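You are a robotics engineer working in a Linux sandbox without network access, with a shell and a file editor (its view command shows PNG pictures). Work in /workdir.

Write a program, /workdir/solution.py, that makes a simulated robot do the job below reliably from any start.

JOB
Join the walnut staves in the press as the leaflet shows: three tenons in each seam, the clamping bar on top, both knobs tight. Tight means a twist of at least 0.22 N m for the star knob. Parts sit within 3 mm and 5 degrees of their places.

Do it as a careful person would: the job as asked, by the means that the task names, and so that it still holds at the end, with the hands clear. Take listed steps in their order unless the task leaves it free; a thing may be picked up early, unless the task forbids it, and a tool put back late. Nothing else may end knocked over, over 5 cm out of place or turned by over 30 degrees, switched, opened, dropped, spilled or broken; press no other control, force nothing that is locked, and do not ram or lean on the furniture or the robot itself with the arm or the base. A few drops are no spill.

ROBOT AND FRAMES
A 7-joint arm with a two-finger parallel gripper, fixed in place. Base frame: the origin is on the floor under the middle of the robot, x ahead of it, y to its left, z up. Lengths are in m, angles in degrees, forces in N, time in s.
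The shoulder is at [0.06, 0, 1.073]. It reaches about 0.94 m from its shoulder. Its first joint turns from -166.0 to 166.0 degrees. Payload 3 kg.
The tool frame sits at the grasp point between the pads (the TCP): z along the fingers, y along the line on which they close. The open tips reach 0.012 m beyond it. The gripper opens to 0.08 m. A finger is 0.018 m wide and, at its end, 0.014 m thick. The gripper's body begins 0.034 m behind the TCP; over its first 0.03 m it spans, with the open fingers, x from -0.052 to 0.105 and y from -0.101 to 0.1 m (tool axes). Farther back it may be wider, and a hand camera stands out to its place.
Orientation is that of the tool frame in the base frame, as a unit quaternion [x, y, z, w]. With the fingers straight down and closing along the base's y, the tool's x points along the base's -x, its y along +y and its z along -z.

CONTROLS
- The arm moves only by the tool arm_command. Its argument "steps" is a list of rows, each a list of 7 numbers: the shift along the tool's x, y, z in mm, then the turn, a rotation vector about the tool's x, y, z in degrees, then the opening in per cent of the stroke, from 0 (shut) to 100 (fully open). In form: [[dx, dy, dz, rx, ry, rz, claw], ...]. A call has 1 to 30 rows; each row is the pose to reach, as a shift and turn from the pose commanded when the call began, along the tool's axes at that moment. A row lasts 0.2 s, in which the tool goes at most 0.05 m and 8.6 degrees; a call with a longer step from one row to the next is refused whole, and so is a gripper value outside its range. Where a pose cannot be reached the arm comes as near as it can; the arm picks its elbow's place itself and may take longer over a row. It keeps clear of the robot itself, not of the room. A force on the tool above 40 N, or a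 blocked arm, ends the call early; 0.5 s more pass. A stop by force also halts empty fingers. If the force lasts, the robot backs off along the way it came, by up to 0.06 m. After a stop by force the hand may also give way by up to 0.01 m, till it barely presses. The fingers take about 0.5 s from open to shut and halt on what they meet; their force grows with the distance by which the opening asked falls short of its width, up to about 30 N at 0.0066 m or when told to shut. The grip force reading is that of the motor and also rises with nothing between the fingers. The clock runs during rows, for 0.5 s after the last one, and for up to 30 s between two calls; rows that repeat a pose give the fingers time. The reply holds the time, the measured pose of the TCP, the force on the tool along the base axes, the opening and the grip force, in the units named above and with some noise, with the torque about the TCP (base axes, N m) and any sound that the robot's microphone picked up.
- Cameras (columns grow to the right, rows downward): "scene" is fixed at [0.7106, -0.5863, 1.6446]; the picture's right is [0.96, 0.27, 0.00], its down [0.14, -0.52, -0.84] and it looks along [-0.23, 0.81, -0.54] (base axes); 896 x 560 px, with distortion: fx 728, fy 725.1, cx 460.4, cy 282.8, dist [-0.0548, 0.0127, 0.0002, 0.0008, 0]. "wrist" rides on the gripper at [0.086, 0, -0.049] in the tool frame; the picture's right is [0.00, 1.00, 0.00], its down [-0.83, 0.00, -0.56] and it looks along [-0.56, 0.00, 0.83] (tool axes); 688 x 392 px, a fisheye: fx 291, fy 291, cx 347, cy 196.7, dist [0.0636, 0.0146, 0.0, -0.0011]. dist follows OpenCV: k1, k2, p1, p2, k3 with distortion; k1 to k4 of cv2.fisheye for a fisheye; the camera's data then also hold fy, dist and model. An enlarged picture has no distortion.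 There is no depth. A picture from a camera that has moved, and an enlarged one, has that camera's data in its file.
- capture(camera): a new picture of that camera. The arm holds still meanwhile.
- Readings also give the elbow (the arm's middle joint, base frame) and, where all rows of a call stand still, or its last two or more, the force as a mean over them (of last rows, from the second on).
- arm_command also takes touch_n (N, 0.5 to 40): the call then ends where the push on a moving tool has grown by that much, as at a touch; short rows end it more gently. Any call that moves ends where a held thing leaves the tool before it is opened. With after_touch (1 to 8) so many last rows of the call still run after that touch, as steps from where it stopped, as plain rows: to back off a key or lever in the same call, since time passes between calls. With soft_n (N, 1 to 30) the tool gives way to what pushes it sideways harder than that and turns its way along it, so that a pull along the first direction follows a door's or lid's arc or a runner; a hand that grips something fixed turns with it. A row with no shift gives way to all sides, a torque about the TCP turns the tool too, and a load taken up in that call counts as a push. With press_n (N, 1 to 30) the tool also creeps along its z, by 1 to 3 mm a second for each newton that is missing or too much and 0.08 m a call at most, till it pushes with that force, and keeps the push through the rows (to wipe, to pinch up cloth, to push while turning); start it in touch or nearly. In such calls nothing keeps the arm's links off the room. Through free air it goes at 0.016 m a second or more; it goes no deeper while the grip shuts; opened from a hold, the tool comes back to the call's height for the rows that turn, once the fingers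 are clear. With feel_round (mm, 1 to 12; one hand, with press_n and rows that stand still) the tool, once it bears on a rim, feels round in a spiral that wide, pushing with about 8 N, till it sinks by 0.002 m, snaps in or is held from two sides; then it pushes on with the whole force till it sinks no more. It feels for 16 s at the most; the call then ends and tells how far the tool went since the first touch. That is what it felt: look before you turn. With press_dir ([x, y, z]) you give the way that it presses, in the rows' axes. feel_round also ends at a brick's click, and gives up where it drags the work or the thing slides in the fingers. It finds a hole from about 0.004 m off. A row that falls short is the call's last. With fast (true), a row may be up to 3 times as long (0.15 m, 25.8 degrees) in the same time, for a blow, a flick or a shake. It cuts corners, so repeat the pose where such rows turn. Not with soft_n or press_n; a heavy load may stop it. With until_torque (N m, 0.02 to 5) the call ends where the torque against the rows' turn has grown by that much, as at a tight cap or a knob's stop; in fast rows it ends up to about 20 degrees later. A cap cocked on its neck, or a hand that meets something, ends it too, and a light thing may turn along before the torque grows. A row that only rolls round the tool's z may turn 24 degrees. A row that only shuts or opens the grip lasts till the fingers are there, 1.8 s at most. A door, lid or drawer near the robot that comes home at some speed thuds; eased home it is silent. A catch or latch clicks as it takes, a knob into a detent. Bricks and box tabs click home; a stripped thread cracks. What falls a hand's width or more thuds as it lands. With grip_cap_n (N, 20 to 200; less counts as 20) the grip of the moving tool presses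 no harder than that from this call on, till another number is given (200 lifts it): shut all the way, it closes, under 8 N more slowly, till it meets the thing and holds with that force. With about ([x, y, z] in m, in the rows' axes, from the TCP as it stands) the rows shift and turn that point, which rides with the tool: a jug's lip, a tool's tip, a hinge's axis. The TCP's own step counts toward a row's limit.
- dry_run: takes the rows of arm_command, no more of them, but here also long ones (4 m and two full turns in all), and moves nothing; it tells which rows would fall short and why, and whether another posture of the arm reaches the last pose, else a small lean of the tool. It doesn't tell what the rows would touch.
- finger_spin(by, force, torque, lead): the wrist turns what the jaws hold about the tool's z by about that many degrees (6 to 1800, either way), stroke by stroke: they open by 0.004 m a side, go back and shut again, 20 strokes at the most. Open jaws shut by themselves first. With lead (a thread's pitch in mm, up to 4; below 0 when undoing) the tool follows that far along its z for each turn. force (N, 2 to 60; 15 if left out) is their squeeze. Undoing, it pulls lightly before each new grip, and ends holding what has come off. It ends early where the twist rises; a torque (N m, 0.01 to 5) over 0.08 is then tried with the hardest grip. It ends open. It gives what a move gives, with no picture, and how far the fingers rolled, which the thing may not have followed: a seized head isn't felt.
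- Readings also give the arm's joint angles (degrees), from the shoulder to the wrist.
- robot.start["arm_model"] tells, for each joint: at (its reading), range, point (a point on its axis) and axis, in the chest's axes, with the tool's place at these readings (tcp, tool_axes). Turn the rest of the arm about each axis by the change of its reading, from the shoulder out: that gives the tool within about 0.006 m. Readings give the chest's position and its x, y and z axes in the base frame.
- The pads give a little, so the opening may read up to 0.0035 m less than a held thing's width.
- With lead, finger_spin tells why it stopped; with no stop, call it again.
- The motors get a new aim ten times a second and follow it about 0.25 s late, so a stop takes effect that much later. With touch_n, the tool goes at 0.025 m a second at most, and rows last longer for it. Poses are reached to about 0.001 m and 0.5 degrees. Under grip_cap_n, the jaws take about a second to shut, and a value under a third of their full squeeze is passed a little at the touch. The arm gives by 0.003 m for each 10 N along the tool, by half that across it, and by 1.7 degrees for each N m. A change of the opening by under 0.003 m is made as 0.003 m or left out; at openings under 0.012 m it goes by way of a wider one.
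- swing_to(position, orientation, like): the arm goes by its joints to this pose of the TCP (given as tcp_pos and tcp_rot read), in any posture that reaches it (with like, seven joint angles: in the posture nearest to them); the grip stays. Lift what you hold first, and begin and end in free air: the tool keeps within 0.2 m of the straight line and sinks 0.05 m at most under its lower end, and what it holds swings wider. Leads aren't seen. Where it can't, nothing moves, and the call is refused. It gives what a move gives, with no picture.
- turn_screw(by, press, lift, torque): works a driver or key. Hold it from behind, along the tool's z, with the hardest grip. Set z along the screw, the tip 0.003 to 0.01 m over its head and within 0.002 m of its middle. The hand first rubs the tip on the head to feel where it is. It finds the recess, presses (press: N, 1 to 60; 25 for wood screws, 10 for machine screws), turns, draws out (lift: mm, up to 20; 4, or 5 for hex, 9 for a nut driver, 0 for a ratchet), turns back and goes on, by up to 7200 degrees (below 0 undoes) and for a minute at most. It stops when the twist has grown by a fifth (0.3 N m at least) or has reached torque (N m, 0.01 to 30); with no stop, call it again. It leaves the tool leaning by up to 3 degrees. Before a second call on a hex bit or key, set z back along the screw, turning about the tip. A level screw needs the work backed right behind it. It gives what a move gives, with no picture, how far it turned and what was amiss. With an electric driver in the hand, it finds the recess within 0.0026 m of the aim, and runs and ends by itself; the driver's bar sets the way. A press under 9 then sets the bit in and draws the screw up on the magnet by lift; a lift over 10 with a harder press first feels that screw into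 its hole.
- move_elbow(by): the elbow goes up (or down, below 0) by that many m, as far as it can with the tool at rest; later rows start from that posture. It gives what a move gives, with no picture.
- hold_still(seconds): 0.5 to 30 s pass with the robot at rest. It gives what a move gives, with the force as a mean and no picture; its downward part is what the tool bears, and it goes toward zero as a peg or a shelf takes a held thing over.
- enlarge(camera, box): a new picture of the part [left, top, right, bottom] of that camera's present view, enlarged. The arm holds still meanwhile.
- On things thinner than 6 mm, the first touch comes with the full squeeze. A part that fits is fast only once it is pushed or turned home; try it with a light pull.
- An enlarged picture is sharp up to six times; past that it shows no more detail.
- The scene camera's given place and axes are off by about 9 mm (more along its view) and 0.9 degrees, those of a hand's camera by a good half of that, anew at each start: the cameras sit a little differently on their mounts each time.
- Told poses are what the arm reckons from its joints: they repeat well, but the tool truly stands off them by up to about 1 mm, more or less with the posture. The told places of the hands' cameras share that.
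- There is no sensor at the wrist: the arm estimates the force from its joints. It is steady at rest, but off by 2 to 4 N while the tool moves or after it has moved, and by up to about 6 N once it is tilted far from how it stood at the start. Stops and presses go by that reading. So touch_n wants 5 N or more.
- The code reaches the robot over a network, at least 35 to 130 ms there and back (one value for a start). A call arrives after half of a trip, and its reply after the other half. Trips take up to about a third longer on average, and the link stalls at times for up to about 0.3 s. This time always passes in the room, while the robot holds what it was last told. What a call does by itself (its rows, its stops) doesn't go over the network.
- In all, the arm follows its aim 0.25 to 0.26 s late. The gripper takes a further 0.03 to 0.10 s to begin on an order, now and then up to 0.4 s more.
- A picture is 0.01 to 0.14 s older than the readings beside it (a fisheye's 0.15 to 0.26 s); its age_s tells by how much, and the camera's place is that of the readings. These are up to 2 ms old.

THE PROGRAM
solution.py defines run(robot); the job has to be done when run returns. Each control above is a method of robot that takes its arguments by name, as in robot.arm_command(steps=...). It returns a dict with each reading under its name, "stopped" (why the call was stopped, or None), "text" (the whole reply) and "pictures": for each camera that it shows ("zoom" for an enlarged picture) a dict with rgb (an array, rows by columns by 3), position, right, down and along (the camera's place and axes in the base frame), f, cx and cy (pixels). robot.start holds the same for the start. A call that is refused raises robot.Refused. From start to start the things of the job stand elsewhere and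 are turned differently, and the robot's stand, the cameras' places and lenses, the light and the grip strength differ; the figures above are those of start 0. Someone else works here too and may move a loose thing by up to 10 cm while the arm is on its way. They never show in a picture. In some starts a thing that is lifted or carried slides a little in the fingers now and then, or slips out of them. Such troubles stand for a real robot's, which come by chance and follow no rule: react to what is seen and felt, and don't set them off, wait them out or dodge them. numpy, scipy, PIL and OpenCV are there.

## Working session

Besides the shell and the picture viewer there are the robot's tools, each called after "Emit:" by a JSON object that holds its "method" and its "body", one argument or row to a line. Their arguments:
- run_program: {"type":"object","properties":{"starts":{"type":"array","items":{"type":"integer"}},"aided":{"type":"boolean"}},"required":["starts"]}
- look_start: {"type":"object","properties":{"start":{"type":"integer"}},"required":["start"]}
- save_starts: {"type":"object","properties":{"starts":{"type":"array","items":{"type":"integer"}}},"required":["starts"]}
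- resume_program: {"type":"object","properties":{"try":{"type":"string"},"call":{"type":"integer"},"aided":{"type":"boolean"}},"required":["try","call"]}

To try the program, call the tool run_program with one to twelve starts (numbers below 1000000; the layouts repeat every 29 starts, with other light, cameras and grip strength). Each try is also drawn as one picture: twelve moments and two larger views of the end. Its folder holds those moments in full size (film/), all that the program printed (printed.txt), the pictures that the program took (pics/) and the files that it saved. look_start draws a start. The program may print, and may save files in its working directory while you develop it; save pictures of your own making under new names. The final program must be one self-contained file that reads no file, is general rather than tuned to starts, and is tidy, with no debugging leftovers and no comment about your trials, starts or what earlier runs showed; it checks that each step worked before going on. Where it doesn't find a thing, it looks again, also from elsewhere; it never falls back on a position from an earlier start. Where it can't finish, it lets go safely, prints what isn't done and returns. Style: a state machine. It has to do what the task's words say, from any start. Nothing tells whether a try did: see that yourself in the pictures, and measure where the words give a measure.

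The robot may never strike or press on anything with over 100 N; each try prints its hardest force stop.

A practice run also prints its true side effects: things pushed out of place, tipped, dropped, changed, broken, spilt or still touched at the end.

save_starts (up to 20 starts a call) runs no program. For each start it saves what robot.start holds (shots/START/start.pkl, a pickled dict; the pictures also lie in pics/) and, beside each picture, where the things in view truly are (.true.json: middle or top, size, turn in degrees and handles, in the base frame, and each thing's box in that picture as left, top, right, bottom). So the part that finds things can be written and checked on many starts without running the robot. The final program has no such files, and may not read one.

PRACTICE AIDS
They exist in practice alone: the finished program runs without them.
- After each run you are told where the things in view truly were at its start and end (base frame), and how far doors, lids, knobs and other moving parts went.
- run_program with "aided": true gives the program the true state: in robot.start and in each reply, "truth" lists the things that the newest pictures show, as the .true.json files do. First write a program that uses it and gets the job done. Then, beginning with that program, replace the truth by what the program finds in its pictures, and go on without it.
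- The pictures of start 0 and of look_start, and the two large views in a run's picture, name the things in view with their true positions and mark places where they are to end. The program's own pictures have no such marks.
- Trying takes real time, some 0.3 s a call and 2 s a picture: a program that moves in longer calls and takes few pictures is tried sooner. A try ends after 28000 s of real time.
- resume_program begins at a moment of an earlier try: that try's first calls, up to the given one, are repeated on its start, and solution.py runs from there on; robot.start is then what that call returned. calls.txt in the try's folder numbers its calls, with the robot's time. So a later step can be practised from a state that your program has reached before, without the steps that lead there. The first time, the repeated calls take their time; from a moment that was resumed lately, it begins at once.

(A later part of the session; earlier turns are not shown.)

```bash
cd /workdir && ls runs/050_start221/pics | tr '\n' ' ' | cut -c1-3000; echo; cat dev/sheet.py; cat src/60_bench.py | sed -n 1,145p
```

```text
000_scene.json 000_scene.png 000_wrist.json 000_wrist.png 002_zoom.json 002_zoom.png 006_zoom.json 006_zoom.png 007_zoom.json 007_zoom.png 011_zoom.json 011_zoom.png 012_zoom.json 012_zoom.png 016_zoom.json 016_zoom.png 017_zoom.json 017_zoom.png 021_zoom.json 021_zoom.png 022_zoom.json 022_zoom.png 026_zoom.json 026_zoom.png 029_zoom.json 029_zoom.png 034_zoom.json 034_zoom.png 039_zoom.json 039_zoom.png 042_zoom.json 042_zoom.png 046_zoom.json 046_zoom.png 050_zoom.json 050_zoom.png 058_zoom.json 058_zoom.png 061_zoom.json 061_zoom.png 067_zoom.json 067_zoom.png 074_zoom.json 074_zoom.png 078_zoom.json 078_zoom.png 083_zoom.json 083_zoom.png 090_zoom.json 090_zoom.png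 096_zoom.json 096_zoom.png 100_zoom.json 100_zoom.png 104_zoom.json 104_zoom.png 107_zoom.json 107_zoom.png 111_zoom.json 111_zoom.png 114_zoom.json 114_zoom.png 117_zoom.json 117_zoom.png 121_zoom.json 121_zoom.png 126_zoom.json 126_zoom.png 133_zoom.json 133_zoom.png 139_zoom.json 139_zoom.png 145_zoom.json 145_zoom.png 148_zoom.json 148_zoom.png 154_zoom.json 154_zoom.png 157_zoom.json 157_zoom.png 161_zoom.json 161_zoom.png 164_zoom.json 164_zoom.png 169_zoom.json 169_zoom.png 172_zoom.json 172_zoom.png 178_zoom.json 178_zoom.png 182_zoom.json 182_zoom.png 186_zoom.json 186_zoom.png 190_zoom.json 190_zoom.png 198_zoom.json 198_zoom.png 201_zoom.json 201_zoom.png 206_zoom.json 206_zoom.png 212_zoom.json 212_zoom.png 216_zoom.json 216_zoom.png 221_zoom.json 221_zoom.png 224_zoom.json 224_zoom.png 228_zoom.json 228_zoom.png 231_zoom.json 231_zoom.png 235_zoom.json 235_zoom.png 239_zoom.json 239_zoom.png 243_zoom.json 243_zoom.png 246_zoom.json 246_zoom.png 252_zoom.json 252_zoom.png 257_zoom.json 257_zoom.png 262_zoom.json 262_zoom.png 268_zoom.json 268_zoom.png 275_zoom.json 275_zoom.png 280_zoom.json 280_zoom.png 284_zoom.json 284_zoom.png 289_zoom.json 289_zoom.png 294_zoom.json 294_zoom.png 297_zoom.json 297_zoom.png 300_zoom.json 300_zoom.png 307_zoom.json 307_zoom.png 310_zoom.json 310_zoom.png 314_zoom.json 314_zoom.png 318_zoom.json 318_zoom.png 321_zoom.json 321_zoom.png 328_zoom.json 328_zoom.png 331_zoom.json 331_zoom.png 336_zoom.json 336_zoom.png 341_zoom.json 341_zoom.png 345_zoom.json 345_zoom.png 350_zoom.json 350_zoom.png 353_zoom.json 353_zoom.png 356_zoom.json 356_zoom.png 359_zoom.json 359_zoom.png 363_zoom.json 363_zoom.png 366_zoom.json 366_zoom.png 369_zoom.json 369_zoom.png 374_zoom.json 374_zoom.png 381_zoom.json 381_zoom.png 386_zoom.json 386_zoom.png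 391_zoom.json 391_zoom.png 394_zoom.json 394_zoom.png 401_zoom.json 401_zoom.png 404_zoom.json 404_zoom.png 407_zoom.json 407_zoom.png 410_zoom.json 410_zoom.png 415_zoom.json 415_zoom.png 420_zoom.json 420_zoom.png 425_zoom.json 425_zoom.png 429_zoom.json 429_zoom.png 433_zoom.json 433_zoom.png 436_zoom.json 436_zoom.png 444_zoom.json 444_zoom.png 449_zoom.json 449_zoom.png 454_zoom.json 454_zoom.png 457_zoom.json 457_zoom.png 464_zoom.json 464_zoom.png 467_zoom.json 467_zoom.png 470_zoom.json 470_zoom.png

import sys, glob, re, os, cv2, numpy as np
run, lo, hi = sys.argv[1], int(sys.argv[2]), int(sys.argv[3])
fs = sorted((int(os.path.basename(f).split('_')[0]), f) for f in glob.glob(f'runs/{run}/pics/*_zoom.png'))
fs = [(n, f) for n, f in fs if lo <= n <= hi]
W, H, C = 190, 140, 8
sheet = np.zeros((H * ((len(fs) + C - 1) // C), W * C, 3), np.uint8)
for i, (n, f) in enumerate(fs):
    im = cv2.imread(f); s = min(W / im.shape[1], H / im.shape[0]); im = cv2.resize(im, None, fx=s, fy=s, interpolation=cv2.INTER_AREA)[:H, :W]
    cv2.putText(im, str(n), (2, 14), 0, 0.5, (0, 255, 255), 1)
    sheet[H * (i // C):H * (i // C) + im.shape[0], W * (i % C):W * (i % C) + im.shape[1]] = im
cv2.imwrite('/tmp/sheet.png', sheet)
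# ---------------------------------------------------------------- the bench and what is on it


class Kind:
    """A sort of part: its shape, size, colour, and the turn about its upright after which it looks the same."""

    def __init__(self, name, shape, size, material, period=180.0):
        self.name, self.shape, self.material, self.period = name, shape, material, period
        self.length, self.width, self.height = size
        self.is_long = self.length > 4 * self.width
        self.centre = shift(z=-self.height / 2)
        self.turned_over = self.centre @ turn(y=180) @ inverse(self.centre)


STAVE_SIZE = (STAVE_LENGTH, STAVE_THICKNESS, STAVE_HEIGHT)
FIRST_STAVE = Kind("first outer stave", stave_shape(above=True, below=False), STAVE_SIZE, walnut)
INNER_STAVE = Kind("inner stave", stave_shape(above=True, below=True), STAVE_SIZE, walnut)
LAST_STAVE = Kind("last outer stave", stave_shape(above=False, below=True), STAVE_SIZE, walnut)
TENON = Kind("tenon", tenon_shape(), (TENON_WIDTH, TENON_THICKNESS, TENON_LENGTH), beech)
BAR = Kind("bar", bar_shape(), (BAR_LENGTH, BAR_WIDTH, BAR_HEIGHT), maple)
KNOB = Kind("knob", knob_shape(), (34 * MM, 34 * MM, KNOB_HEIGHT), orange, 60.0)
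RACK = Kind("rack", rack_shape(), (RACK_LENGTH, RACK_WIDTH, RACK_HEIGHT), maple)
STAVES = (FIRST_STAVE, INNER_STAVE, LAST_STAVE)
PLAIN = (LAST_STAVE, BAR)
REVERSIBLE = (INNER_STAVE, TENON, BAR)

# The bench and its surroundings in the press's frame, whose y points away from the robot.
BENCH_LOW, BENCH_HIGH = np.array([-0.6, -0.25]), np.array([0.6, 0.385])
SURROUNDINGS = np.array([((-1.5, -0.27, -0.5), (0.62, 0.6, -PRESS_HEIGHT)),    # the top
                         ((-1.5, -0.27, -0.5), (-0.68, 0.6, 0.05)),            # things on the next bench
                         ((-1.5, 0.35, -0.5), (1.5, 0.6, 1.5)),                # the wall and the window
                         ((0.65, -0.03, -0.5), (1.2, 0.6, 1.0))])              # the extractor
LEAFLET_LINE = shift(0, 0.165, -PRESS_HEIGHT) @ turn(x=LEAFLET_RISE)


class Part(Body):
    """A part of some kind. One that has fallen may lie in any way, and keeps the views in which it was found.

    It is in doubt while it cannot be made out between the fingers.
    """

    in_doubt = False

    def __init__(self, kind, pose, sightings=()):
        super().__init__(kind.shape, pose)
        self.kind, self.sightings = kind, sightings

    def become(self, kind):
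        self.kind, self.shape = kind, kind.shape

    def middle(self):
        return self.pose @ self.kind.centre

    def outline(self, margin=0.0):
        return box_points(self.middle(), np.array([self.kind.length, self.kind.width, self.kind.height]) / 2 + margin)


def resting(kind, pose):
    """A part's pose, raised or lowered till it touches the bench."""
    return raised(pose, TABLE - apply(pose, kind.shape.point)[:, 2].min())


def stands_on_bench(kind, pose):
    return lean_of(pose) < 3 and abs(pose[2, 3] - kind.height - TABLE) < 3 * MM


def right_way_up(kind, pose):
    """Of two poses that are the same for a reversible part, the more upright one."""
    return pose @ kind.turned_over if kind in REVERSIBLE and lean_of(pose) > 90 else pose


def obstacle(pose, boxes):
    """A body that is only kept clear of."""
    shape = Shape()
    shape.bulk = np.array(boxes)
    return Body(shape, pose)


STANDING = (20 * MM, 20 * MM, 0.4 * MM, 0.08, 0.08, 10.0)
IN_HAND = (5 * MM, 0.5 * MM, 3 * MM, 1.0, 2.0, 1.0)
GOOD_FIT, SURE_FIT, EXACT_FIT = 0.55, 0.68, 0.87
FEWEST_IN_HAND = 35
SPOT_HEIGHT = 5 * MM


def fit_standing(part, views, others, doubt=4 * MM, tolerance=0.6 * MM):
    """Fits a part that stands on a level surface to the views; tells how well it then agrees with them."""
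    turning = min(math.degrees(doubt / part.shape.radius), part.kind.period / 4)
    search(part, views, (doubt, doubt, 0, 0, 0, turning), others)
    if part.kind.is_long:
        refine({part: (part.pose.copy(), STANDING)}, views, others, reaches=(2 * MM,))
        search(part, views, (min(3 * doubt, 0.012), 0, 0, 0, 0, 0), others)
    refine({part: (part.pose.copy(), STANDING)}, views, others)
    return quality_of(part, views, others, tolerance)


def fit_freely(part, views, others):
    """Fits a part that may lie in any way to the views. One that nearly lies on a face does so, if they allow it."""
    turning = math.degrees(1 * MM / part.shape.radius)
    search(part, views, (1 * MM,) * 3 + (turning,) * 3, others)
    refine({part: (part.pose.copy(), (3 * MM,) * 3 + (5.0,) * 3)}, views, others)
    axis = max(np.vstack([part.pose.T[:3, :3], -part.pose.T[:3, :3]]), key=lambda axis: axis[2])
    if axis[2] > 0.95:
        middle = shift(*part.middle()[:3, 3])
        level = Part(part.kind, middle @ turn(*np.degrees(np.cross(axis, UP))) @ inverse(middle) @ part.pose)
        refine({level: (level.pose.copy(), in_own_axes((3 * MM,) * 3 + (0.08, 0.08, 5.0), level.pose))}, views, others)
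        if quality_of(level, views, others) > quality_of(part, views, others) - 0.05:
            part.pose = level.pose


def fit_in_hand(part, view):
    """Fits a held part, which may have slid between the pads, to a view.

    A long part lies flat against the pads. Where the view shows neither an end nor a mortise of it, the grip is
    taken to be where it was along it. A tenon may roll on its round edges, which does not matter once it is let go.
    """
    before, trials = part.pose, []
    rolls = part.kind is TENON and abs(before[1, 0]) > 0.7
    rocking = 7.0 if part.kind is KNOB or rolls else 0.3
    for drops in ((0, 4, 8, -4), (12, 16, 20, 24, 28, -8, -12, -16, -20)):
        for along, drop, swing in itertools.product(both_ways(6, 12), drops, both_ways(8, 16, 24)):
            part.pose = shift(along * MM, 0, drop * MM) @ turn(y=swing) @ before
            search(part, [view], in_own_axes((2 * MM, 0.3 * MM, 1.5 * MM, rocking, 2.5, rocking), part.pose))
            refine({part: (part.pose.copy(), in_own_axes(IN_HAND, part.pose))}, [view])
            if part.kind.is_long and agreement(part, [view], tags=["end", "mortise"])[1] < 8:
                part.pose = part.pose @ shift(inverse(part.pose)[0, 3] - inverse(before)[0, 3])
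            trials.append((evidence(part, view) - 0.03 * np.linalg.norm((part.pose - before)[:3, 3]) / MM, part.pose))
        part.pose = max(trials, key=lambda trial: trial[0])[1]
        share, count = agreement(part, [view])
        if share > 0.9 and count > FEWEST_IN_HAND:
            break
    part.in_doubt = share < 0.75 or count <= FEWEST_IN_HAND
    if part.in_doubt:
        part.pose = before
    if part.kind.is_long:
        part.pose = part.pose @ turn(x=wrap(math.degrees(math.atan2(part.pose[1, 2], part.pose[1, 1])), 90))
    if rolls:
        part.pose = part.pose @ turn(z=wrap(math.degrees(math.atan2(part.pose[1, 1], part.pose[1, 0])), 180))


def quality_of(part, views, others, tolerance=0.6 * MM):
    """How well the views confirm a part's pose, from 0 to 1. Its ends have to be confirmed as well."""
    share, count = agreement(part, views, others, tolerance=tolerance)
    end_share, end_count = agreement(part, views, others, ["end"], 1.5 * tolerance)
    return min(share * min(1.0, count / (0.15 * len(part.shape.point))), end_share + 0.2 if end_count > 3 else 1.0)
```

```bash
cd /workdir && cat src/50_eyes.py src/55_find.py; grep -n "def walnut" -B32 -A45 src/30_vision.py; sed -n 1,40p runs/051_start221/log.txt | cut -c1-170; ls runs/051_start221 runs/051_start221/snap | tr '\n' ' '
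```

```text
# ---------------------------------------------------------------- the wrist camera

WRIST_CAMERA_AT = (0.086, 0.0, -0.049)
WRIST_CAMERA_SLANT = 34.2
SHARPEST_ZOOM = 6.0


class Eyes:
    """Takes enlarged pictures of given places, with the arm at rest."""

    def __init__(self, robot, arm):
        self.robot, self.arm = robot, arm
        picture = robot.start["pictures"]["wrist"]
        in_tool = inverse(arm.pose) @ told_pose(picture)
        in_tool[:3, 3] = WRIST_CAMERA_AT
        self.lens, self.mount = Lens(picture), Mount(in_tool)

    def shoot(self, points, margin=3.0):
        """An enlarged picture that holds those of the points that the camera has in view."""
        lens = self.lens
        pixels = lens.project(apply(inverse(self.arm.pose @ self.mount.pose), points))
        pixels = pixels[lens.inside(pixels, -20)]
        if not len(pixels):
            raise Trouble("the place is outside the camera's view")
        low, high = np.maximum(pixels.min(axis=0) - margin, 0), np.minimum(pixels.max(axis=0) + margin, lens.size)
        half = np.maximum((high - low) / 2, lens.size / SHARPEST_ZOOM / 2)
        middle = np.clip((low + high) / 2, half, lens.size - half)
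        box = [int(round(value)) for value in (*(middle - half), *(middle + half))]
        picture = self.robot.enlarge(camera="wrist", box=box)["pictures"]["zoom"]
        return View(picture, self.mount, self.arm.pose, self.arm.width)

    def facing(self, target, distance, yaw, slant=WRIST_CAMERA_SLANT):
        """The tool pose from which the camera looks at a target, slanted from straight down."""
        tool = turn(z=yaw) @ FINGERS_DOWN @ turn(y=WRIST_CAMERA_SLANT - slant)
        camera = tool @ self.mount.pose
        tool[:3, 3] = target - distance * camera[:3, 2] - camera[:3, 3]
        return tool


def box_points(pose, half):
    """The corners, edge middles and face middles of a box about a pose."""
    return apply(pose, np.array(list(itertools.product((-1, 0, 1), repeat=3))) * half)
# ---------------------------------------------------------------- finding things on the bench


def ramp(value, zero, one):
    return np.clip((value - zero) / (one - zero), 0, 1)


def tints(view):
    """Red against green and green against blue, as logarithms, and the brightness against most of the view."""
    light = np.log(cv2.GaussianBlur(view.rgb, (0, 0), 0.8).astype(np.float32) + 4)
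    return light[..., :2] - light[..., 1:], light[..., 1] - np.percentile(light[::4, ::4, 1], 65)


def prevailing_grey(views):
    """The tint of the bench top, which takes up most of these views."""
    tint = np.vstack([tints(view)[0][(view.rgb.min(axis=2) > 30) & (view.rgb.max(axis=2) < 245)][::7]
                      for view in views])
    grey = np.array([0.02, 0.05], np.float32)
    for width in (0.2, 0.1, 0.06):
        near = np.abs(tint - grey).max(axis=1) < width
        grey = np.median(tint[near], axis=0) if near.any() else grey
    return grey


def maple(red, yellow, _):
    return ramp(yellow, 0.06, 0.13) * ramp(red / np.maximum(yellow, 0.01), 0.85, 0.6) * ramp(red, -0.06, -0.02)


def walnut(red, yellow, _):
    return ramp(red, 0.05, 0.11) * ramp(red / np.maximum(yellow, 0.01), 0.55, 0.8) * ramp(red, 0.5, 0.38)


def beech(red, yellow, light):
    return (ramp(red + 0.1 * ramp(light, 0, 1), 0.15, 0.2) * ramp(red, 0.38, 0.32) * ramp(yellow - red, 0.04, 0.08)
            * ramp(light, -0.95, -0.65))


def orange(red, yellow, _):
    return ramp(red, 0.28, 0.42) * ramp(yellow, 0.1, 0.2)


def colour_image(view, material):
    """How much each pixel of a view looks like a material, from 0 to 1."""
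    if material not in view.images:
        tint, light = tints(view)
        view.images[material] = material(*np.moveaxis(tint - view.mount.grey, 2, 0), light).astype(np.float32)
    return view.images[material]


def patches(view, material, known):
    """The outlines of the patches of a material's colour that none of the known bodies explains, the largest first."""
    mask = np.uint8(colour_image(view, material) > 0.5)
    for body in known:
        for low, high in body.shape.bulk:
            pixels = view.pixels(box_points(body.pose @ shift(*(low + high) / 2), (high - low) / 2 + 2 * MM))
            pixels = pixels[view.lens.inside(pixels, -5000)]
            if len(pixels):
                cv2.fillConvexPoly(mask, cv2.convexHull(np.int32(pixels)), 0)
    mask = cv2.morphologyEx(mask, cv2.MORPH_OPEN, np.ones((5, 5), np.uint8))
    outlines = cv2.findContours(mask, cv2.RETR_EXTERNAL, cv2.CHAIN_APPROX_NONE)[0]
    return [outline[:, 0] for outline in sorted(outlines, key=cv2.contourArea, reverse=True)]


class Plan:
    """A map, seen from above, of where something of one material may stand between two heights."""

    def __init__(self, views, material, frame, half, heights, cell=2 * MM):
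        self.cell, self.frame, self.half = cell, at_height(frame, max(heights)), np.array(half, float)
        x, y = np.meshgrid(*(np.arange(-extent, extent, cell) for extent in half))
        self.points = apply(self.frame, np.stack([x, y, 0 * x], axis=-1))
        total, count = np.zeros(x.shape, np.float32), np.zeros(x.shape, np.float32)
        for view in views:
            seen = view.sees(self.points[::3, ::3].reshape(-1, 3)).reshape(x[::3, ::3].shape)
            seen = cv2.resize(seen.astype(np.float32), x.shape[::-1]) > 0.9
            colour = colour_image(view, material)
            levels = [sample(colour, view.pixels(self.points + (height - max(heights)) * UP)) for height in heights]
            total += seen * (levels[-1] + 2 * np.min(levels, axis=0)) / 3
            count += seen
        self.share = total / np.maximum(count, 1)

    def blank(self, body):
        """Takes the place of a known body off the map."""
        low, high = body.shape.bulk[0, :, :2]
        local = apply(inverse(body.pose), self.points)[..., :2]
        if lean_of(body.pose) < 10:
            self.share[np.all((local > low) & (local < high), axis=-1)] = 0

    def rectangles(self, length, width, count, period=180.0, least=0.25):
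        """The poses at which a rectangle is best filled with the colour and least surrounded by it."""
        reach = int((math.hypot(length, width) / 2 + 0.015) / self.cell)
        x, y = np.meshgrid(*[np.arange(-reach, reach + 1) * self.cell] * 2)
        best, best_yaw = np.full(self.share.shape, -1, np.float32), np.zeros(self.share.shape)
        for yaw in np.arange(0, period, math.degrees(0.018 / length)):
            cos, sin = math.cos(math.radians(yaw)), math.sin(math.radians(yaw))
            beyond_end, beyond_side = np.abs(cos * x + sin * y) - length / 2, np.abs(cos * y - sin * x) - width / 2
            inside = np.maximum(beyond_end, beyond_side) < 0
            sides = (beyond_end < 0) & (np.abs(beyond_side - 0.007) < 0.004)
            ends = (beyond_side < 0) & (np.abs(beyond_end - 0.008) < 0.005)
            kernel = inside / inside.sum() - 0.45 * sides / sides.sum() - 0.15 * ends / ends.sum()
            merit = cv2.filter2D(self.share, -1, kernel.astype(np.float32), borderType=cv2.BORDER_CONSTANT)
            best, best_yaw = np.maximum(best, merit), np.where(merit > best, yaw, best_yaw)
        peaks = np.argwhere((best >= cv2.dilate(best, np.ones((9, 9), np.uint8))) & (best > least))
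        peaks = sorted(peaks, key=lambda peak: -best[tuple(peak)])[:count]
        return [self.frame @ upright(*(peak[::-1] * self.cell - self.half), 0, best_yaw[tuple(peak)]) for peak in peaks]


[0 0s] calibrate
[18 25s]     mounts [ 1.1 -4.4  2.   0.1 -0.1 -0.6] [562.185  60.406 758.082   0.085   0.033 -90.207]
[18 25s] survey
[35 51s]     leaflet [-270.6  147.7   -2.    61.3    1.5    0.6]
[35 51s]     stock last outer stave [250.1 -22.5  38.7  -0.1   0.   83.6] 0.99
[35 51s]     stock last outer stave [-255.9  -93.4   37.5    0.1    0.    95.8] 0.98
[35 51s]     stock last outer stave [-430.   -62.5   36.6    0.1    0.1   66.6] 0.93
[35 51s]     stock last outer stave [-429.9  -62.5   36.6    0.1    0.1   66.6] 0.92
[35 51s]     stock rack [405.7 -73.2   6.6  -0.1  -0.1 163.2] 0.88
[38 62s]     ticks [0.8  0.81 0.68]
[41 69s]     ticks [0.   0.01 0.01]
[47 79s]     ticks []
[50 83s]     ticks []
[54 91s]     ticks [0.93 1.05 0.76]
[58 99s]     ticks []
[61 102s]     ticks []
[65 110s]     ticks [0.93 1.02 0.8 ]
[71 122s]     rack [405.4 -73.3   7.2  -0.1  -0.1 163.1] [np.float64(0.87), np.float64(0.93), np.float64(0.9), np.float64(0.99), np.float64(0.92), np.float64(0.91)]
[82 143s]     fallen last outer stave [-332.4  -63.2  -15.8] None
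[90 162s]     fallen bar [-339.1  -54.8  -15.3] None
[107 187s]     leaflet [-270.6  147.7   -2.    61.3    1.5    0.6]
[107 187s]     stock inner stave [249.8 -22.5  38.7  -0.    0.   83.6] 0.82
[107 187s]     stock first outer stave [-256.1  -93.4   37.7    0.3    0.1   95.9] 0.88
[107 187s]     stock inner stave [-430.9  -62.8   36.     0.1   -0.    66.5] 0.86
[107 187s]     stock inner stave [-430.9  -62.7   36.3    0.2   -0.    66.5] 0.89
[107 187s]     stock last outer stave [-430.8  -62.7   36.2    0.1   -0.    66.5] 0.92
[107 187s]     stock rack [404.9 -72.9   7.3  -0.1  -0.2 163.2] 0.84
[112 206s]     ticks []
[117 216s]     ticks [0.9  1.09 0.81]
[122 226s]     rack [405.3 -73.7   7.5  -0.1  -0.1 163.1] [np.float64(0.82), np.float64(0.93), np.float64(0.84), np.float64(0.94), np.float64(0.88), np.float64(0.92)]
[130 242s]     fallen last outer stave [-352.9 -108.7  -14. ] None
[137 258s]     fallen bar [-339.1  -54.8  -15.3] None
[143 272s]     fallen knob [-194.9 -169.7  -15.7] None
[151 293s]     fallen knob [ -48.5 -195.2  -16. ] None
[171 323s]     leaflet [-270.6  147.7   -2.    61.3    1.5    0.6]
[171 323s]     stock inner stave [249.8 -22.7  38.7  -0.2  -0.   83.6] 0.85
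[171 323s]     stock first outer stave [-255.6  -93.7   38.2    0.2    0.    95.8] 0.85
[171 323s]     stock inner stave [-429.7  -63.1   37.3    0.2    0.    66.5] 0.8
[171 323s]     stock inner stave [-429.9  -63.    37.     0.3    0.    66.4] 0.85
[171 323s]     stock inner stave [-429.7  -62.9   37.1    0.2    0.1   66.4] 0.83
runs/051_start221: calls.txt film film.png log.txt ov pics printed.txt rec.pkl snap solution.py  runs/051_start221/snap: 0_calibrate.pkl 18_survey.pkl 193_approach.pkl 193_choose.pkl 196_grasp.pkl 198_lift.pkl 199_check_load.pkl 200_carry.pkl 202_aim.pkl 203_seat.pkl 207_check_seat.pkl 208_approach.pkl 208_choose.pkl 213_grasp.pkl 215_lift.pkl 216_check_load.pkl 217_carry.pkl 222_aim.pkl 223_seat.pkl 227_check_seat.pkl 228_approach.pkl 228_choose.pkl 233_grasp.pkl 235_lift.pkl 236_check_load.pkl 237_carry.pkl 240_aim.pkl 241_seat.pkl 245_check_seat.pkl 249_approach.pkl 249_choose.pkl 253_grasp.pkl 255_lift.pkl 256_check_load.pkl 257_carry.pkl 259_aim.pkl 260_seat.pkl 264_check_seat.pkl 265_survey.pkl 378_approach.pkl 378_choose.pkl 382_grasp.pkl 384_lift.pkl 385_check_load.pkl 386_carry.pkl 389_aim.pkl 390_seat.pkl 394_check_seat.pkl 395_approach.pkl 395_choose.pkl 399_grasp.pkl 401_lift.pkl 402_check_load.pkl 403_carry.pkl 406_aim.pkl 407_seat.pkl 411_check_seat.pkl 412_approach.pkl 412_choose.pkl 416_grasp.pkl 418_lift.pkl 419_check_load.pkl 420_carry.pkl 422_aim.pkl 423_seat.pkl 427_check_seat.pkl 435_approach.pkl 435_choose.pkl 438_grasp.pkl 440_lift.pkl 441_check_load.pkl 442_carry.pkl 444_aim.pkl 445_seat.pkl 449_check_seat.pkl 456_survey.pkl 553_approach.pkl 553_choose.pkl 557_grasp.pkl 559_lift.pkl 560_check_load.pkl 561_carry.pkl 563_aim.pkl 564_seat.pkl 568_check_seat.pkl 569_choose.pkl 569_recover.pkl 571_survey.pkl 646_approach.pkl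 646_choose.pkl 649_look_again.pkl 657_survey.pkl 724_approach.pkl 724_choose.pkl 730_look_again.pkl 738_survey.pkl 805_approach.pkl 805_choose.pkl 811_look_again.pkl 819_survey.pkl 910_approach.pkl 910_choose.pkl 913_look_again.pkl 
```

```bash
cd /workdir && python3 dev/sheet.py 050_start221 1 300 && cp /tmp/sheet.png /tmp/sheet221.png
```

```text
(no output)
```

View /tmp/sheet221.png

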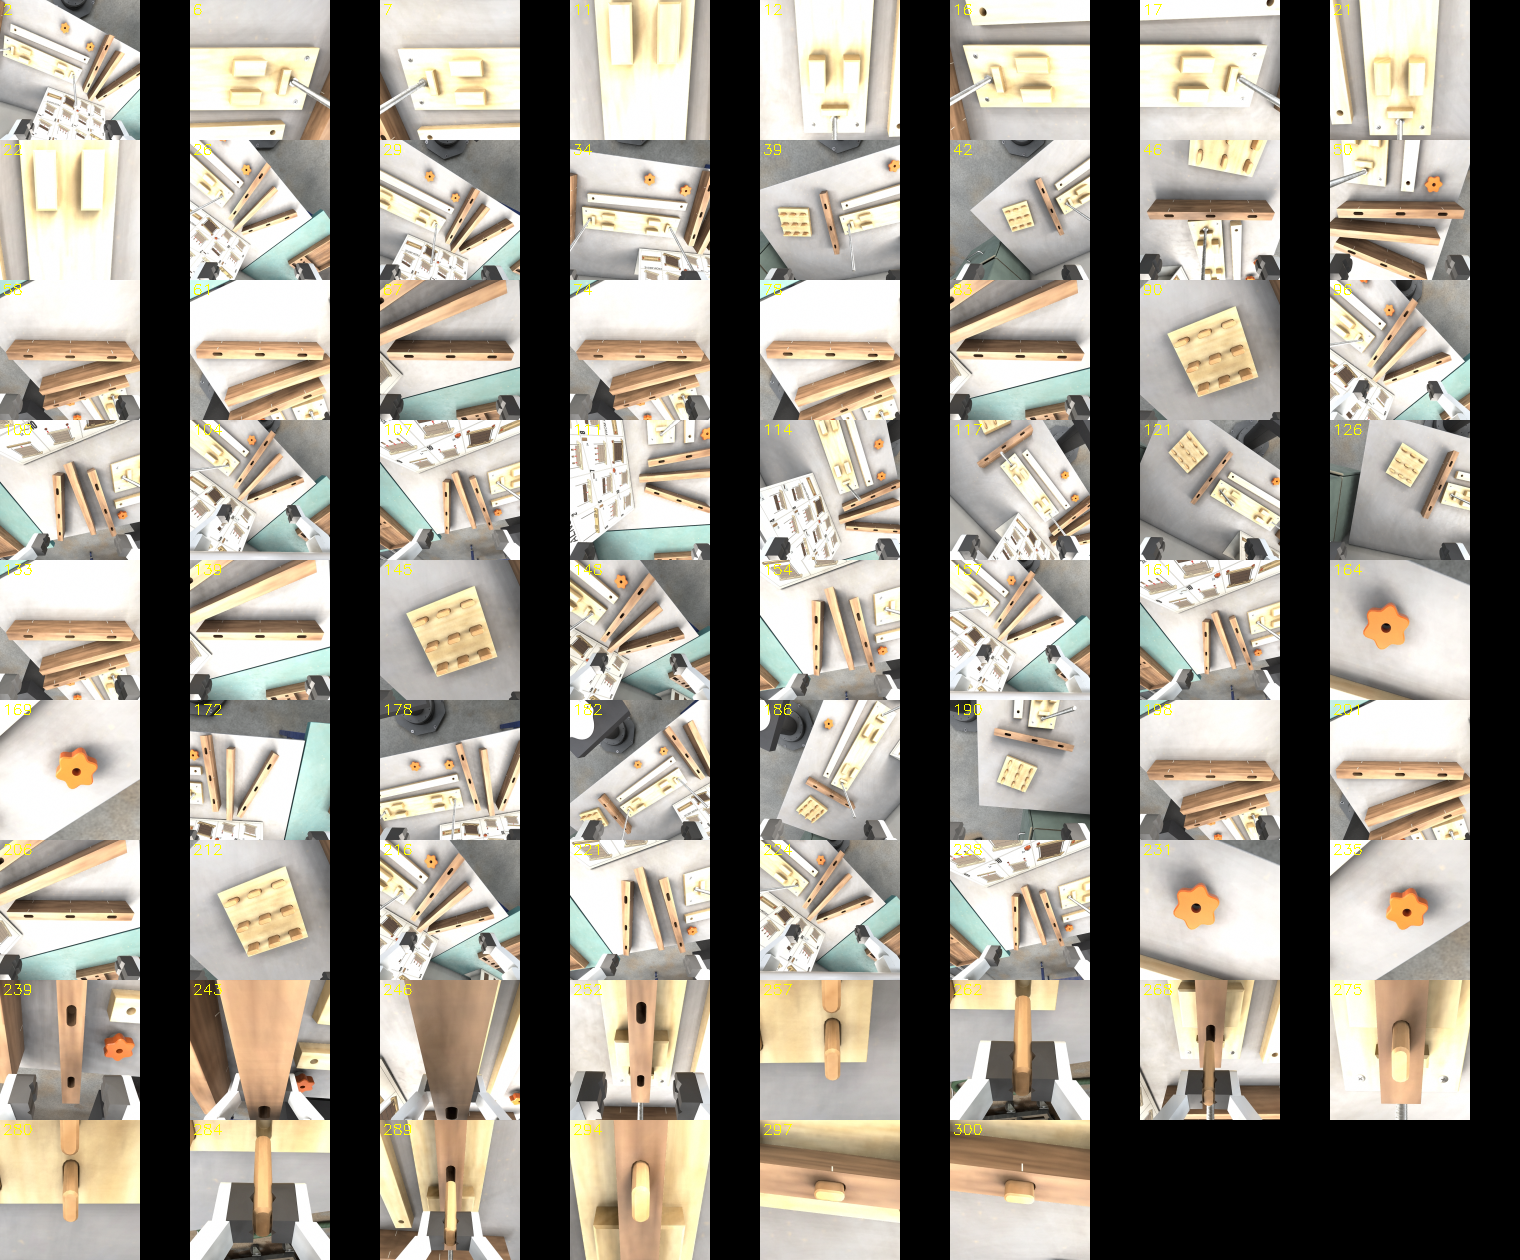

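```bash
cd /workdir && sed -n 145,399p src/60_bench.py; grep -n "def colour_share" -A14 src/*.py | head -30; cat dev/rec.py | head -60; cat dev/snap.py
```

```text
    return min(share * min(1.0, count / (0.15 * len(part.shape.point))), end_share + 0.2 if end_count > 3 else 1.0)


def colour_share(part, views, others):
    """How much of what the views show at a part's place has the colour of its material."""
    size = np.array([part.kind.length, part.kind.width, part.kind.height])
    points = np.vstack([box_points(part.middle(), size * inset) for inset in (0.2, 0.35)])
    colours = [sample(colour_image(view, part.kind.material), view.pixels(points[None]))[0] for view in views]
    shares = np.concatenate([colour[view.sees(points, others)] for colour, view in zip(colours, views)])
    return shares.mean() if len(shares) else 0.0


def find_parts(kind, count, views, frame, half, known):
    """Up to count parts of a kind that stand on the bench within half of the frame, the clearest first."""
    top = TABLE + kind.height
    plan = Plan(views, kind.material, frame, half, (top - 0.5 * kind.height, top))
    for body in known:
        plan.blank(body)
    found = []
    for _ in range(count):
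        trials = []
        poses = plan.rectangles(kind.length, kind.width, 4, kind.period)
        for doubt, pose in itertools.product((4 * MM, 11 * MM) if kind.is_long else (4 * MM,), poses):
            part = Part(kind, pose)
            quality = fit_standing(part, views, [*known, *found], doubt, 1 * MM)
            trials.append((1.0 if kind is KNOB else quality, part))
            if trials[-1][0] > 0.85:
                break
        quality, part = max(trials, key=lambda trial: trial[0], default=(0, None))
        if quality < (SURE_FIT if kind.is_long else GOOD_FIT):
            break
        found.append(part)
        plan.blank(part)
    return found


def silhouette(kind, view, spot, known):
    """The outline pixels of what has a kind of part's colour near a spot."""
    reach = (kind.shape.radius + 0.015) * view.scale(spot)
    near = [outline for outline in patches(view, kind.material, known)
            if np.linalg.norm(outline.mean(axis=0) - view.pixels(spot)) < reach]
    return [pixel for outline in near if cv2.contourArea(outline) > 0.2 * cv2.contourArea(near[0]) for pixel in outline]


def poses_by_silhouette(kind, spot, views, known):
    """Poses at which a part near a spot would have the silhouettes that the views show in its colour."""
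    ways, points = circle(1.0, 16).T, apply(inverse(kind.centre), kind.shape.point[::2])
    outlines = [silhouette(kind, view, spot, known) for view in views]
    if not all(outlines):
        return
    extents = [(np.array(outline) @ ways).max(axis=0) for outline in outlines]
    scales = [view.scale(spot) * MM for view in views]

    def misfit(twist, start):
        placed = apply(start @ from_twist(twist), points)
        return np.concatenate([((view.pixels(placed) @ ways).max(axis=0) - extent) / scale
                               for view, extent, scale in zip(views, extents, scales)])

    for tilt in ((0, 0), (45, 0), (90, 0), (0, 45), (0, 90), *([(135, 0), (180, 0)] if kind is KNOB else [])):
        starts = [upright(*spot, yaw) @ turn(*tilt) for yaw in range(0, 360, 30)]
        fits = [least_squares(misfit, np.zeros(6), x_scale=[MM] * 3 + [3] * 3, loss="soft_l1", max_nfev=20,
                              args=[start]) for start in starts]
        start, fit = min(zip(starts, fits), key=lambda pair: pair[1].cost)
        yield start @ from_twist(fit.x) @ inverse(kind.centre)


def poses_at_rest(kind, spot, views, others):
    """Poses at which a small part that rests on a face, on the level at a spot, matches the edges in the views."""
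    level = spot[2] - SPOT_HEIGHT if spot[2] > TABLE + 2 * SPOT_HEIGHT else TABLE
    for tilt, yaw in itertools.product((0, 180 if kind is KNOB else 90), np.arange(0, kind.period, 15)):
        on_bench = resting(kind, upright(*spot, yaw) @ turn(x=tilt) @ inverse(kind.centre))
        part = Part(kind, raised(on_bench, level - TABLE))
        for size in (1.0, 0.3):
            search(part, views, size * in_own_axes((6 * MM, 6 * MM, 0.7 * MM, 0, 0, 7.0), part.pose), others)
        yield part.pose


def find_fallen(kind, spot, views, known, others):
    """A part of a kind that lies in any way near a spot, or None."""
    poses = list(poses_by_silhouette(kind, spot, views, known))
    if not kind.is_long:
        poses += poses_at_rest(kind, spot, views, others)
    if kind not in REVERSIBLE:
        poses += [pose @ kind.turned_over for pose in poses]
    parts = [Part(kind, right_way_up(kind, pose), views) for pose in poses]
    for part in parts:
        fit_freely(part, views, others)
    parts = [part for part in parts
             if quality_of(part, views, others) > SURE_FIT and colour_share(part, views, others) > 0.5]
    return max(parts, key=lambda part: quality_of(part, views, others, 0.3 * MM), default=None)


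def brightness(view, points):
    return sample(view.contrast_image(0.7), view.pixels(points))[..., 0]


def mortise_darkness(stave, views, others):
    """How much darker than the wood a stave's top is at the places of mortises (as a logarithm)."""
    places = MORTISE_PITCH * np.arange(-1, 2)[:, None] + np.array([0, 4, -4, 25, -25]) * MM
    points = apply(stave.pose, places[..., None] * [1, 0, 0])
    steps = []
    for view in views:
        light = brightness(view, points)
        seen = view.sees(points.reshape(-1, 3) + 1 * MM * UP, others).reshape(places.shape).all(axis=1)
        steps += list((light[:, 3:].mean(axis=1) - light[:, :3].mean(axis=1))[seen])
    return float(np.median(steps)) if steps else math.nan


def tick_points(stave, lower):
    """Sample points across the places of a stave's six upper or lower chalk ticks: tick, height, offset."""
    side, place, height, offset = np.meshgrid((1, -1), (-1, 0, 1), np.linspace(3, 10, 8), np.linspace(-4, 4, 41),
                                              indexing="ij")
    points = np.stack([place * MORTISE_PITCH + offset * MM, side * STAVE_THICKNESS / 2,
                       height * MM - STAVE_HEIGHT if lower else -height * MM], axis=-1)
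    return apply(stave.pose, points.reshape(6, 8, 41, 3))


def tick_ratios(stave, view, others):
    """For each upper chalk tick that the view shows clearly, how the tick below it compares."""
    ratios = []
    for pair in zip(tick_points(stave, False), tick_points(stave, True)):
        if all(view.sees(points[::7, ::20].reshape(-1, 3), [stave, *others]).all() for points in pair):
            profiles = [brightness(view, points).mean(axis=0) for points in pair]
            upper, lower = (np.max(profile[12:29] - (profile[4:21] + profile[20:37]) / 2) for profile in profiles)
            if upper > 0.05:
                ratios.append(lower / upper)
    return ratios


def job_steps():
    """The parts in the leaflet's order, each with its place in the press's frame."""
    steps = []
    for level, kind in enumerate((FIRST_STAVE, INNER_STAVE, INNER_STAVE, LAST_STAVE), 1):
        top = level * STAVE_HEIGHT
        steps.append((kind, shift(z=top)))
        if kind is not LAST_STAVE:
            steps += [(TENON, shift(place * MORTISE_PITCH, 0, top + TENON_OUT)) for place in (-1, 0, 1)]
    steps.append((BAR, shift(z=top + BAR_HEIGHT)))
    return steps + [(KNOB, shift(end * ROD_PLACE, 0, ROD_HEIGHT + KNOB_HEIGHT - KNOB_CATCH)) for end in (-1, 1)]


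KNOB_CATCH = 7.5 * MM
STEPS = job_steps()
BAR_STEP = len(STEPS) - 3


class Bench:
    """What is known of the things on the bench: the loose parts, the built ones in their order, and doubtful places."""

    def __init__(self, press, shoulder):
        self.press = press
        self.leaflet = None
        self.back = obstacle(press.pose @ LEAFLET_LINE, [((-0.6, 0, -0.12), (0.6, LEAFLET_HEIGHT, 0.015))])
        self.surroundings = obstacle(press.pose, SURROUNDINGS)
        self.robot = obstacle(shift(*shoulder), [((-0.2, -0.13, -0.6), (0.11, 0.13, 0.12))])
        self.rack = self.held = None
        self.loose, self.built, self.shunned = [], [], []

    def things(self, *without):
        things = [self.press, self.leaflet, self.rack, *self.loose, *self.built]
        return [thing for thing in things if thing is not None and thing not in without]

    def obstacles(self, *without):
        """All that the arm has to keep clear of; while the leaflet is not found, it may be anywhere along the back."""
        fixed = [self.surroundings, self.robot, *self.shunned] + ([] if self.leaflet else [self.back])
        return [thing for thing in fixed if thing not in without] + self.things(*without)

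    def in_view(self, *without):
        """All that may hide something from a camera."""
        return self.things(*without) + [part for part in [self.held] if part not in (None, *without)]

    def lookalikes(self, kind):
        """The known things that have a kind of part's colour, or pictures of it."""
        alike = [thing for thing in self.things(self.press, self.leaflet) if thing.kind.material is kind.material]
        return alike + [self.leaflet or self.back] + ([self.press] if kind.material is maple else [])

    def missing(self):
        """The parts that are still needed, and neither on the bench nor in the hand."""
        needed = collections.Counter(kind for kind, _ in STEPS[len(self.built):])
        return needed - collections.Counter(part.kind for part in (*self.loose, self.held) if part)

    def sort_outer_staves(self, views):
        """An outer stave that stands upside down has been taken for the other one."""
        for seen, kind in itertools.permutations((FIRST_STAVE, LAST_STAVE)):
            staves = [part for part in self.loose if part.kind is seen]
            if self.missing()[kind] and len(staves) > len(self.turns().get(seen, ())):
                self.forget(staves[-1])
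                self.loose.append(Part(kind, staves[-1].pose @ kind.turned_over, views))

    def in_rack(self, part):
        return (part.kind is TENON and self.rack is not None and lean_of(part.pose) < 10
                and min(np.linalg.norm((self.rack.pose @ slot - part.pose)[:3, 3]) for slot in RACK_SLOTS) < 0.012)

    def is_inside_press(self, point):
        return Blocks([(self.press.pose, self.press.shape.solids)]).gaps_to_points(point[None])[0] == 0

    def has_dropped_home(self, part):
        """Whether a fallen part is the one that is due and sits in its seat. A knob has yet to take its thread."""
        kind, place = STEPS[len(self.built)]
        pose = inverse(place) @ self.local(part.pose)
        in_seat = np.linalg.norm(pose[:3, 3]) < 2.5 * MM and abs(pose[0, 0]) * pose[2, 2] > 0.99
        return in_seat and part.kind is kind and kind is not KNOB

    def forget(self, part):
        """Strikes off a thing that is not where it was, but keeps clear of its place. The rack goes with its tenons."""
        gone = [other for other in self.loose if other is part or part is self.rack and self.in_rack(other)]
        self.loose = [other for other in self.loose if other not in gone]
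        self.shunned.append(part)
        if part is self.rack:
            self.rack = None

    def take(self, part, tool):
        self.loose.remove(part)
        self.held, part.held, part.pose, part.sightings = part, True, inverse(tool) @ part.pose, ()

    def put(self, tool, among):
        """The held part comes to stand where it is, among the loose or the built parts: upright, if it nearly is so."""
        part, pose = self.held, right_way_up(self.held.kind, tool @ self.held.pose)
        if lean_of(pose) < 45:
            pose = upright(*pose[:3, 3], yaw_of(pose))
        self.held, part.held, part.pose = None, False, pose if among is self.built else resting(part.kind, pose)
        among.append(part)

    def local(self, pose):
        return inverse(self.press.pose) @ pose

    def support(self):
        """The newest stave, with the place that it should have."""
        staves = [(part, place) for part, (kind, place) in zip(self.built, STEPS) if kind in STAVES]
        return staves[-1] if staves else (self.press, np.eye(4))

    def knob_play(self):
        """How far the newest knob stands above the bar; none while no knob is fitted."""
        if len(self.built) <= BAR_STEP + 1:
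            return 0.0
        return (self.local(self.built[-1].pose) - STEPS[BAR_STEP][1])[2, 3] - KNOB_HEIGHT

    def turns(self):
        """The steps that are still to do, by the kind of part that they take."""
        turns = {}
        for step in range(len(self.built), len(STEPS)):
            turns.setdefault(STEPS[step][0], []).append(step)
        return turns

    def foreseen(self, step, *without):
        """The obstacles that there will be when a step is due."""
        turns = self.turns()
        gone = [part for part in self.loose if turns.get(part.kind, [step])[-1] < step]
        coming = [Part(kind, self.press.pose @ place) for kind, place in STEPS[len(self.built):step]]
        return self.obstacles(*gone, *without) + coming

    def on_top(self, points, margin=0.0):
        """Whether all the points lie over the bench top, that far from its edges."""
        points = apply(inverse(self.press.pose), points)[..., :2]
        return bool(np.all((points > BENCH_LOW + margin) & (points < BENCH_HIGH - margin)))
src/60_bench.py:148:def colour_share(part, views, others):
src/60_bench.py-149-    """How much of what the views show at a part's place has the colour of its material."""
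src/60_bench.py-150-    size = np.array([part.kind.length, part.kind.width, part.kind.height])
src/60_bench.py-151-    points = np.vstack([box_points(part.middle(), size * inset) for inset in (0.2, 0.35)])
src/60_bench.py-152-    colours = [sample(colour_image(view, part.kind.material), view.pixels(points[None]))[0] for view in views]
src/60_bench.py-153-    shares = np.concatenate([colour[view.sees(points, others)] for colour, view in zip(colours, views)])
src/60_bench.py-154-    return shares.mean() if len(shares) else 0.0
src/60_bench.py-155-
src/60_bench.py-156-
src/60_bench.py-157-def find_parts(kind, count, views, frame, half, known):
src/60_bench.py-158-    """Up to count parts of a kind that stand on the bench within half of the frame, the clearest first."""
src/60_bench.py-159-    top = TABLE + kind.height
src/60_bench.py-160-    plan = Plan(views, kind.material, frame, half, (top - 0.5 * kind.height, top))
src/60_bench.py-161-    for body in known:
src/60_bench.py-162-        plan.blank(body)
import pickle,glob,os,time,numpy as np,cv2,traceback
class Recorder:
    def __init__(s,robot):
        s._r=robot; s.Refused=robot.Refused; s.start=robot.start; s.calls=[]; s.t0=time.time(); s.tr=0
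    def __getattr__(s,name):
        def f(**kw):
            t=time.time()
            if len(s.calls)>1500 or t-s.t0>4200: print('CALL LIMIT'); raise SystemExit
            try: r=getattr(s._r,name)(**kw)
            except s._r.Refused as e:
                s.calls.append((name,kw,('refused',str(e)))); raise
            s.tr+=time.time()-t
            c=dict(r); c['pictures']={k:{a:b for a,b in p.items() if a!='rgb'} for k,p in r.get('pictures',{}).items()}
            s.calls.append((name,kw,c)); return r
        return f
    def save(s):
        pickle.dump((s.start,s.calls),open('rec.pkl','wb'))
        print(f'real {time.time()-s.t0:.0f}s, of that in calls {s.tr:.0f}s, {len(s.calls)} calls')
class End(BaseException): pass
class Replayer:
    class Refused(Exception): pass
    def __init__(s,folder,stop=None):
        s.folder=folder; s.start,s.calls=pickle.load(open(folder+'/rec.pkl','rb')); s.i=0; s.stop=stop
        s.files=[f for f in sorted(glob.glob(folder+'/pics/*.png'),key=lambda f:int(os.path.basename(f).split('_')[0])) if not os.path.basename(f).startswith('000')]
        n=sum(len(c[2]['pictures']) for c in s.calls if isinstance(c[2],dict)); s.files=s.files[len(s.files)-n:]; s.k=0
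    def next(s):
        name,kw,c=s.calls[s.i]; s.i+=1
        if isinstance(c,tuple): return name,kw,c
        c=dict(c); c['pictures']={k:dict(p) for k,p in c['pictures'].items()}
        for p in c['pictures'].values(): p['rgb']=cv2.imread(s.files[s.k])[:,:,::-1].copy(); s.k+=1
        return name,kw,c
    def __getattr__(s,name):
        def f(**kw):
            if s.i>=len(s.calls) or s.i==s.stop: raise End()
            if s.calls[s.i][0]!=name: print('replay diverges at',s.i,name,'recorded',s.calls[s.i][0]); raise End()
            _,_,c=s.next()
            if isinstance(c,tuple): raise s.Refused(c[1])
            return c
        return f
def views_of(folder,mount,calls=None):
    """views of a recording, by call number"""
    import sol
    start,C=pickle.load(open(folder+'/rec.pkl','rb')); V={}
    files=[f for f in sorted(glob.glob(folder+'/pics/*.png'),key=lambda f:int(os.path.basename(f).split('_')[0])) if not os.path.basename(f).startswith('000')]
    n=sum(len(c[2]['pictures']) for c in C if isinstance(c[2],dict)); files=files[len(files)-n:]; k=0
    arm=sol.Arm.__new__(sol.Arm)
    if 'tcp_pos' in start: arm.note(start)
    for i,(name,kw,c) in enumerate(C,1):
        if isinstance(c,tuple): continue
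        if 'tcp_pos' in c: arm.note(c)
        for p in c['pictures'].values():
            if name=='enlarge' and (calls is None or i in calls):
                p=dict(p,rgb=cv2.imread(files[k])[:,:,::-1].copy()); V[i]=sol.View(p,mount,arm.pose,arm.width)
            k+=1
    return V
def run_with(robot,fn):
    r=Recorder(robot)
    try: fn(r)
    except Exception: traceback.print_exc(file=__import__('sys').stdout)
    finally: r.save()
"""offline: load a snapshot of a run"""
import sys,os,pickle,glob
sys.path.insert(0,'/workdir/dev')
from dbg import *
KINDS={k.name:k for k in vars(sol).values() if isinstance(k,Kind)}
class Un(pickle.Unpickler):
    def persistent_load(s,i): return None if i=='robot' else KINDS[i[1:]] if i[0]=='K' else KINDS[i[1:]].shape
def snap(run,name): return Un(open(glob.glob(f'/workdir/runs/{run}/snap/{name}*')[0],'rb')).load()[0]
def calls(run): return pickle.load(open(f'/workdir/runs/{run}/rec.pkl','rb'))[1]
def show(run,a,b):
    C=calls(run)
    for i in range(a-1,b):
        n,kw,c=C[i]
        print(i+1,n,{k:(v if k!='steps' else (len(v),np.round(v[-1],1))) for k,v in kw.items() if k not in('orientation','press_dir')},*([c.get('tcp_pos'),c.get('joint angles'),c.get('force'),(c.get('stopped') or '')[:60]] if isinstance(c,dict) else [c]))
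```

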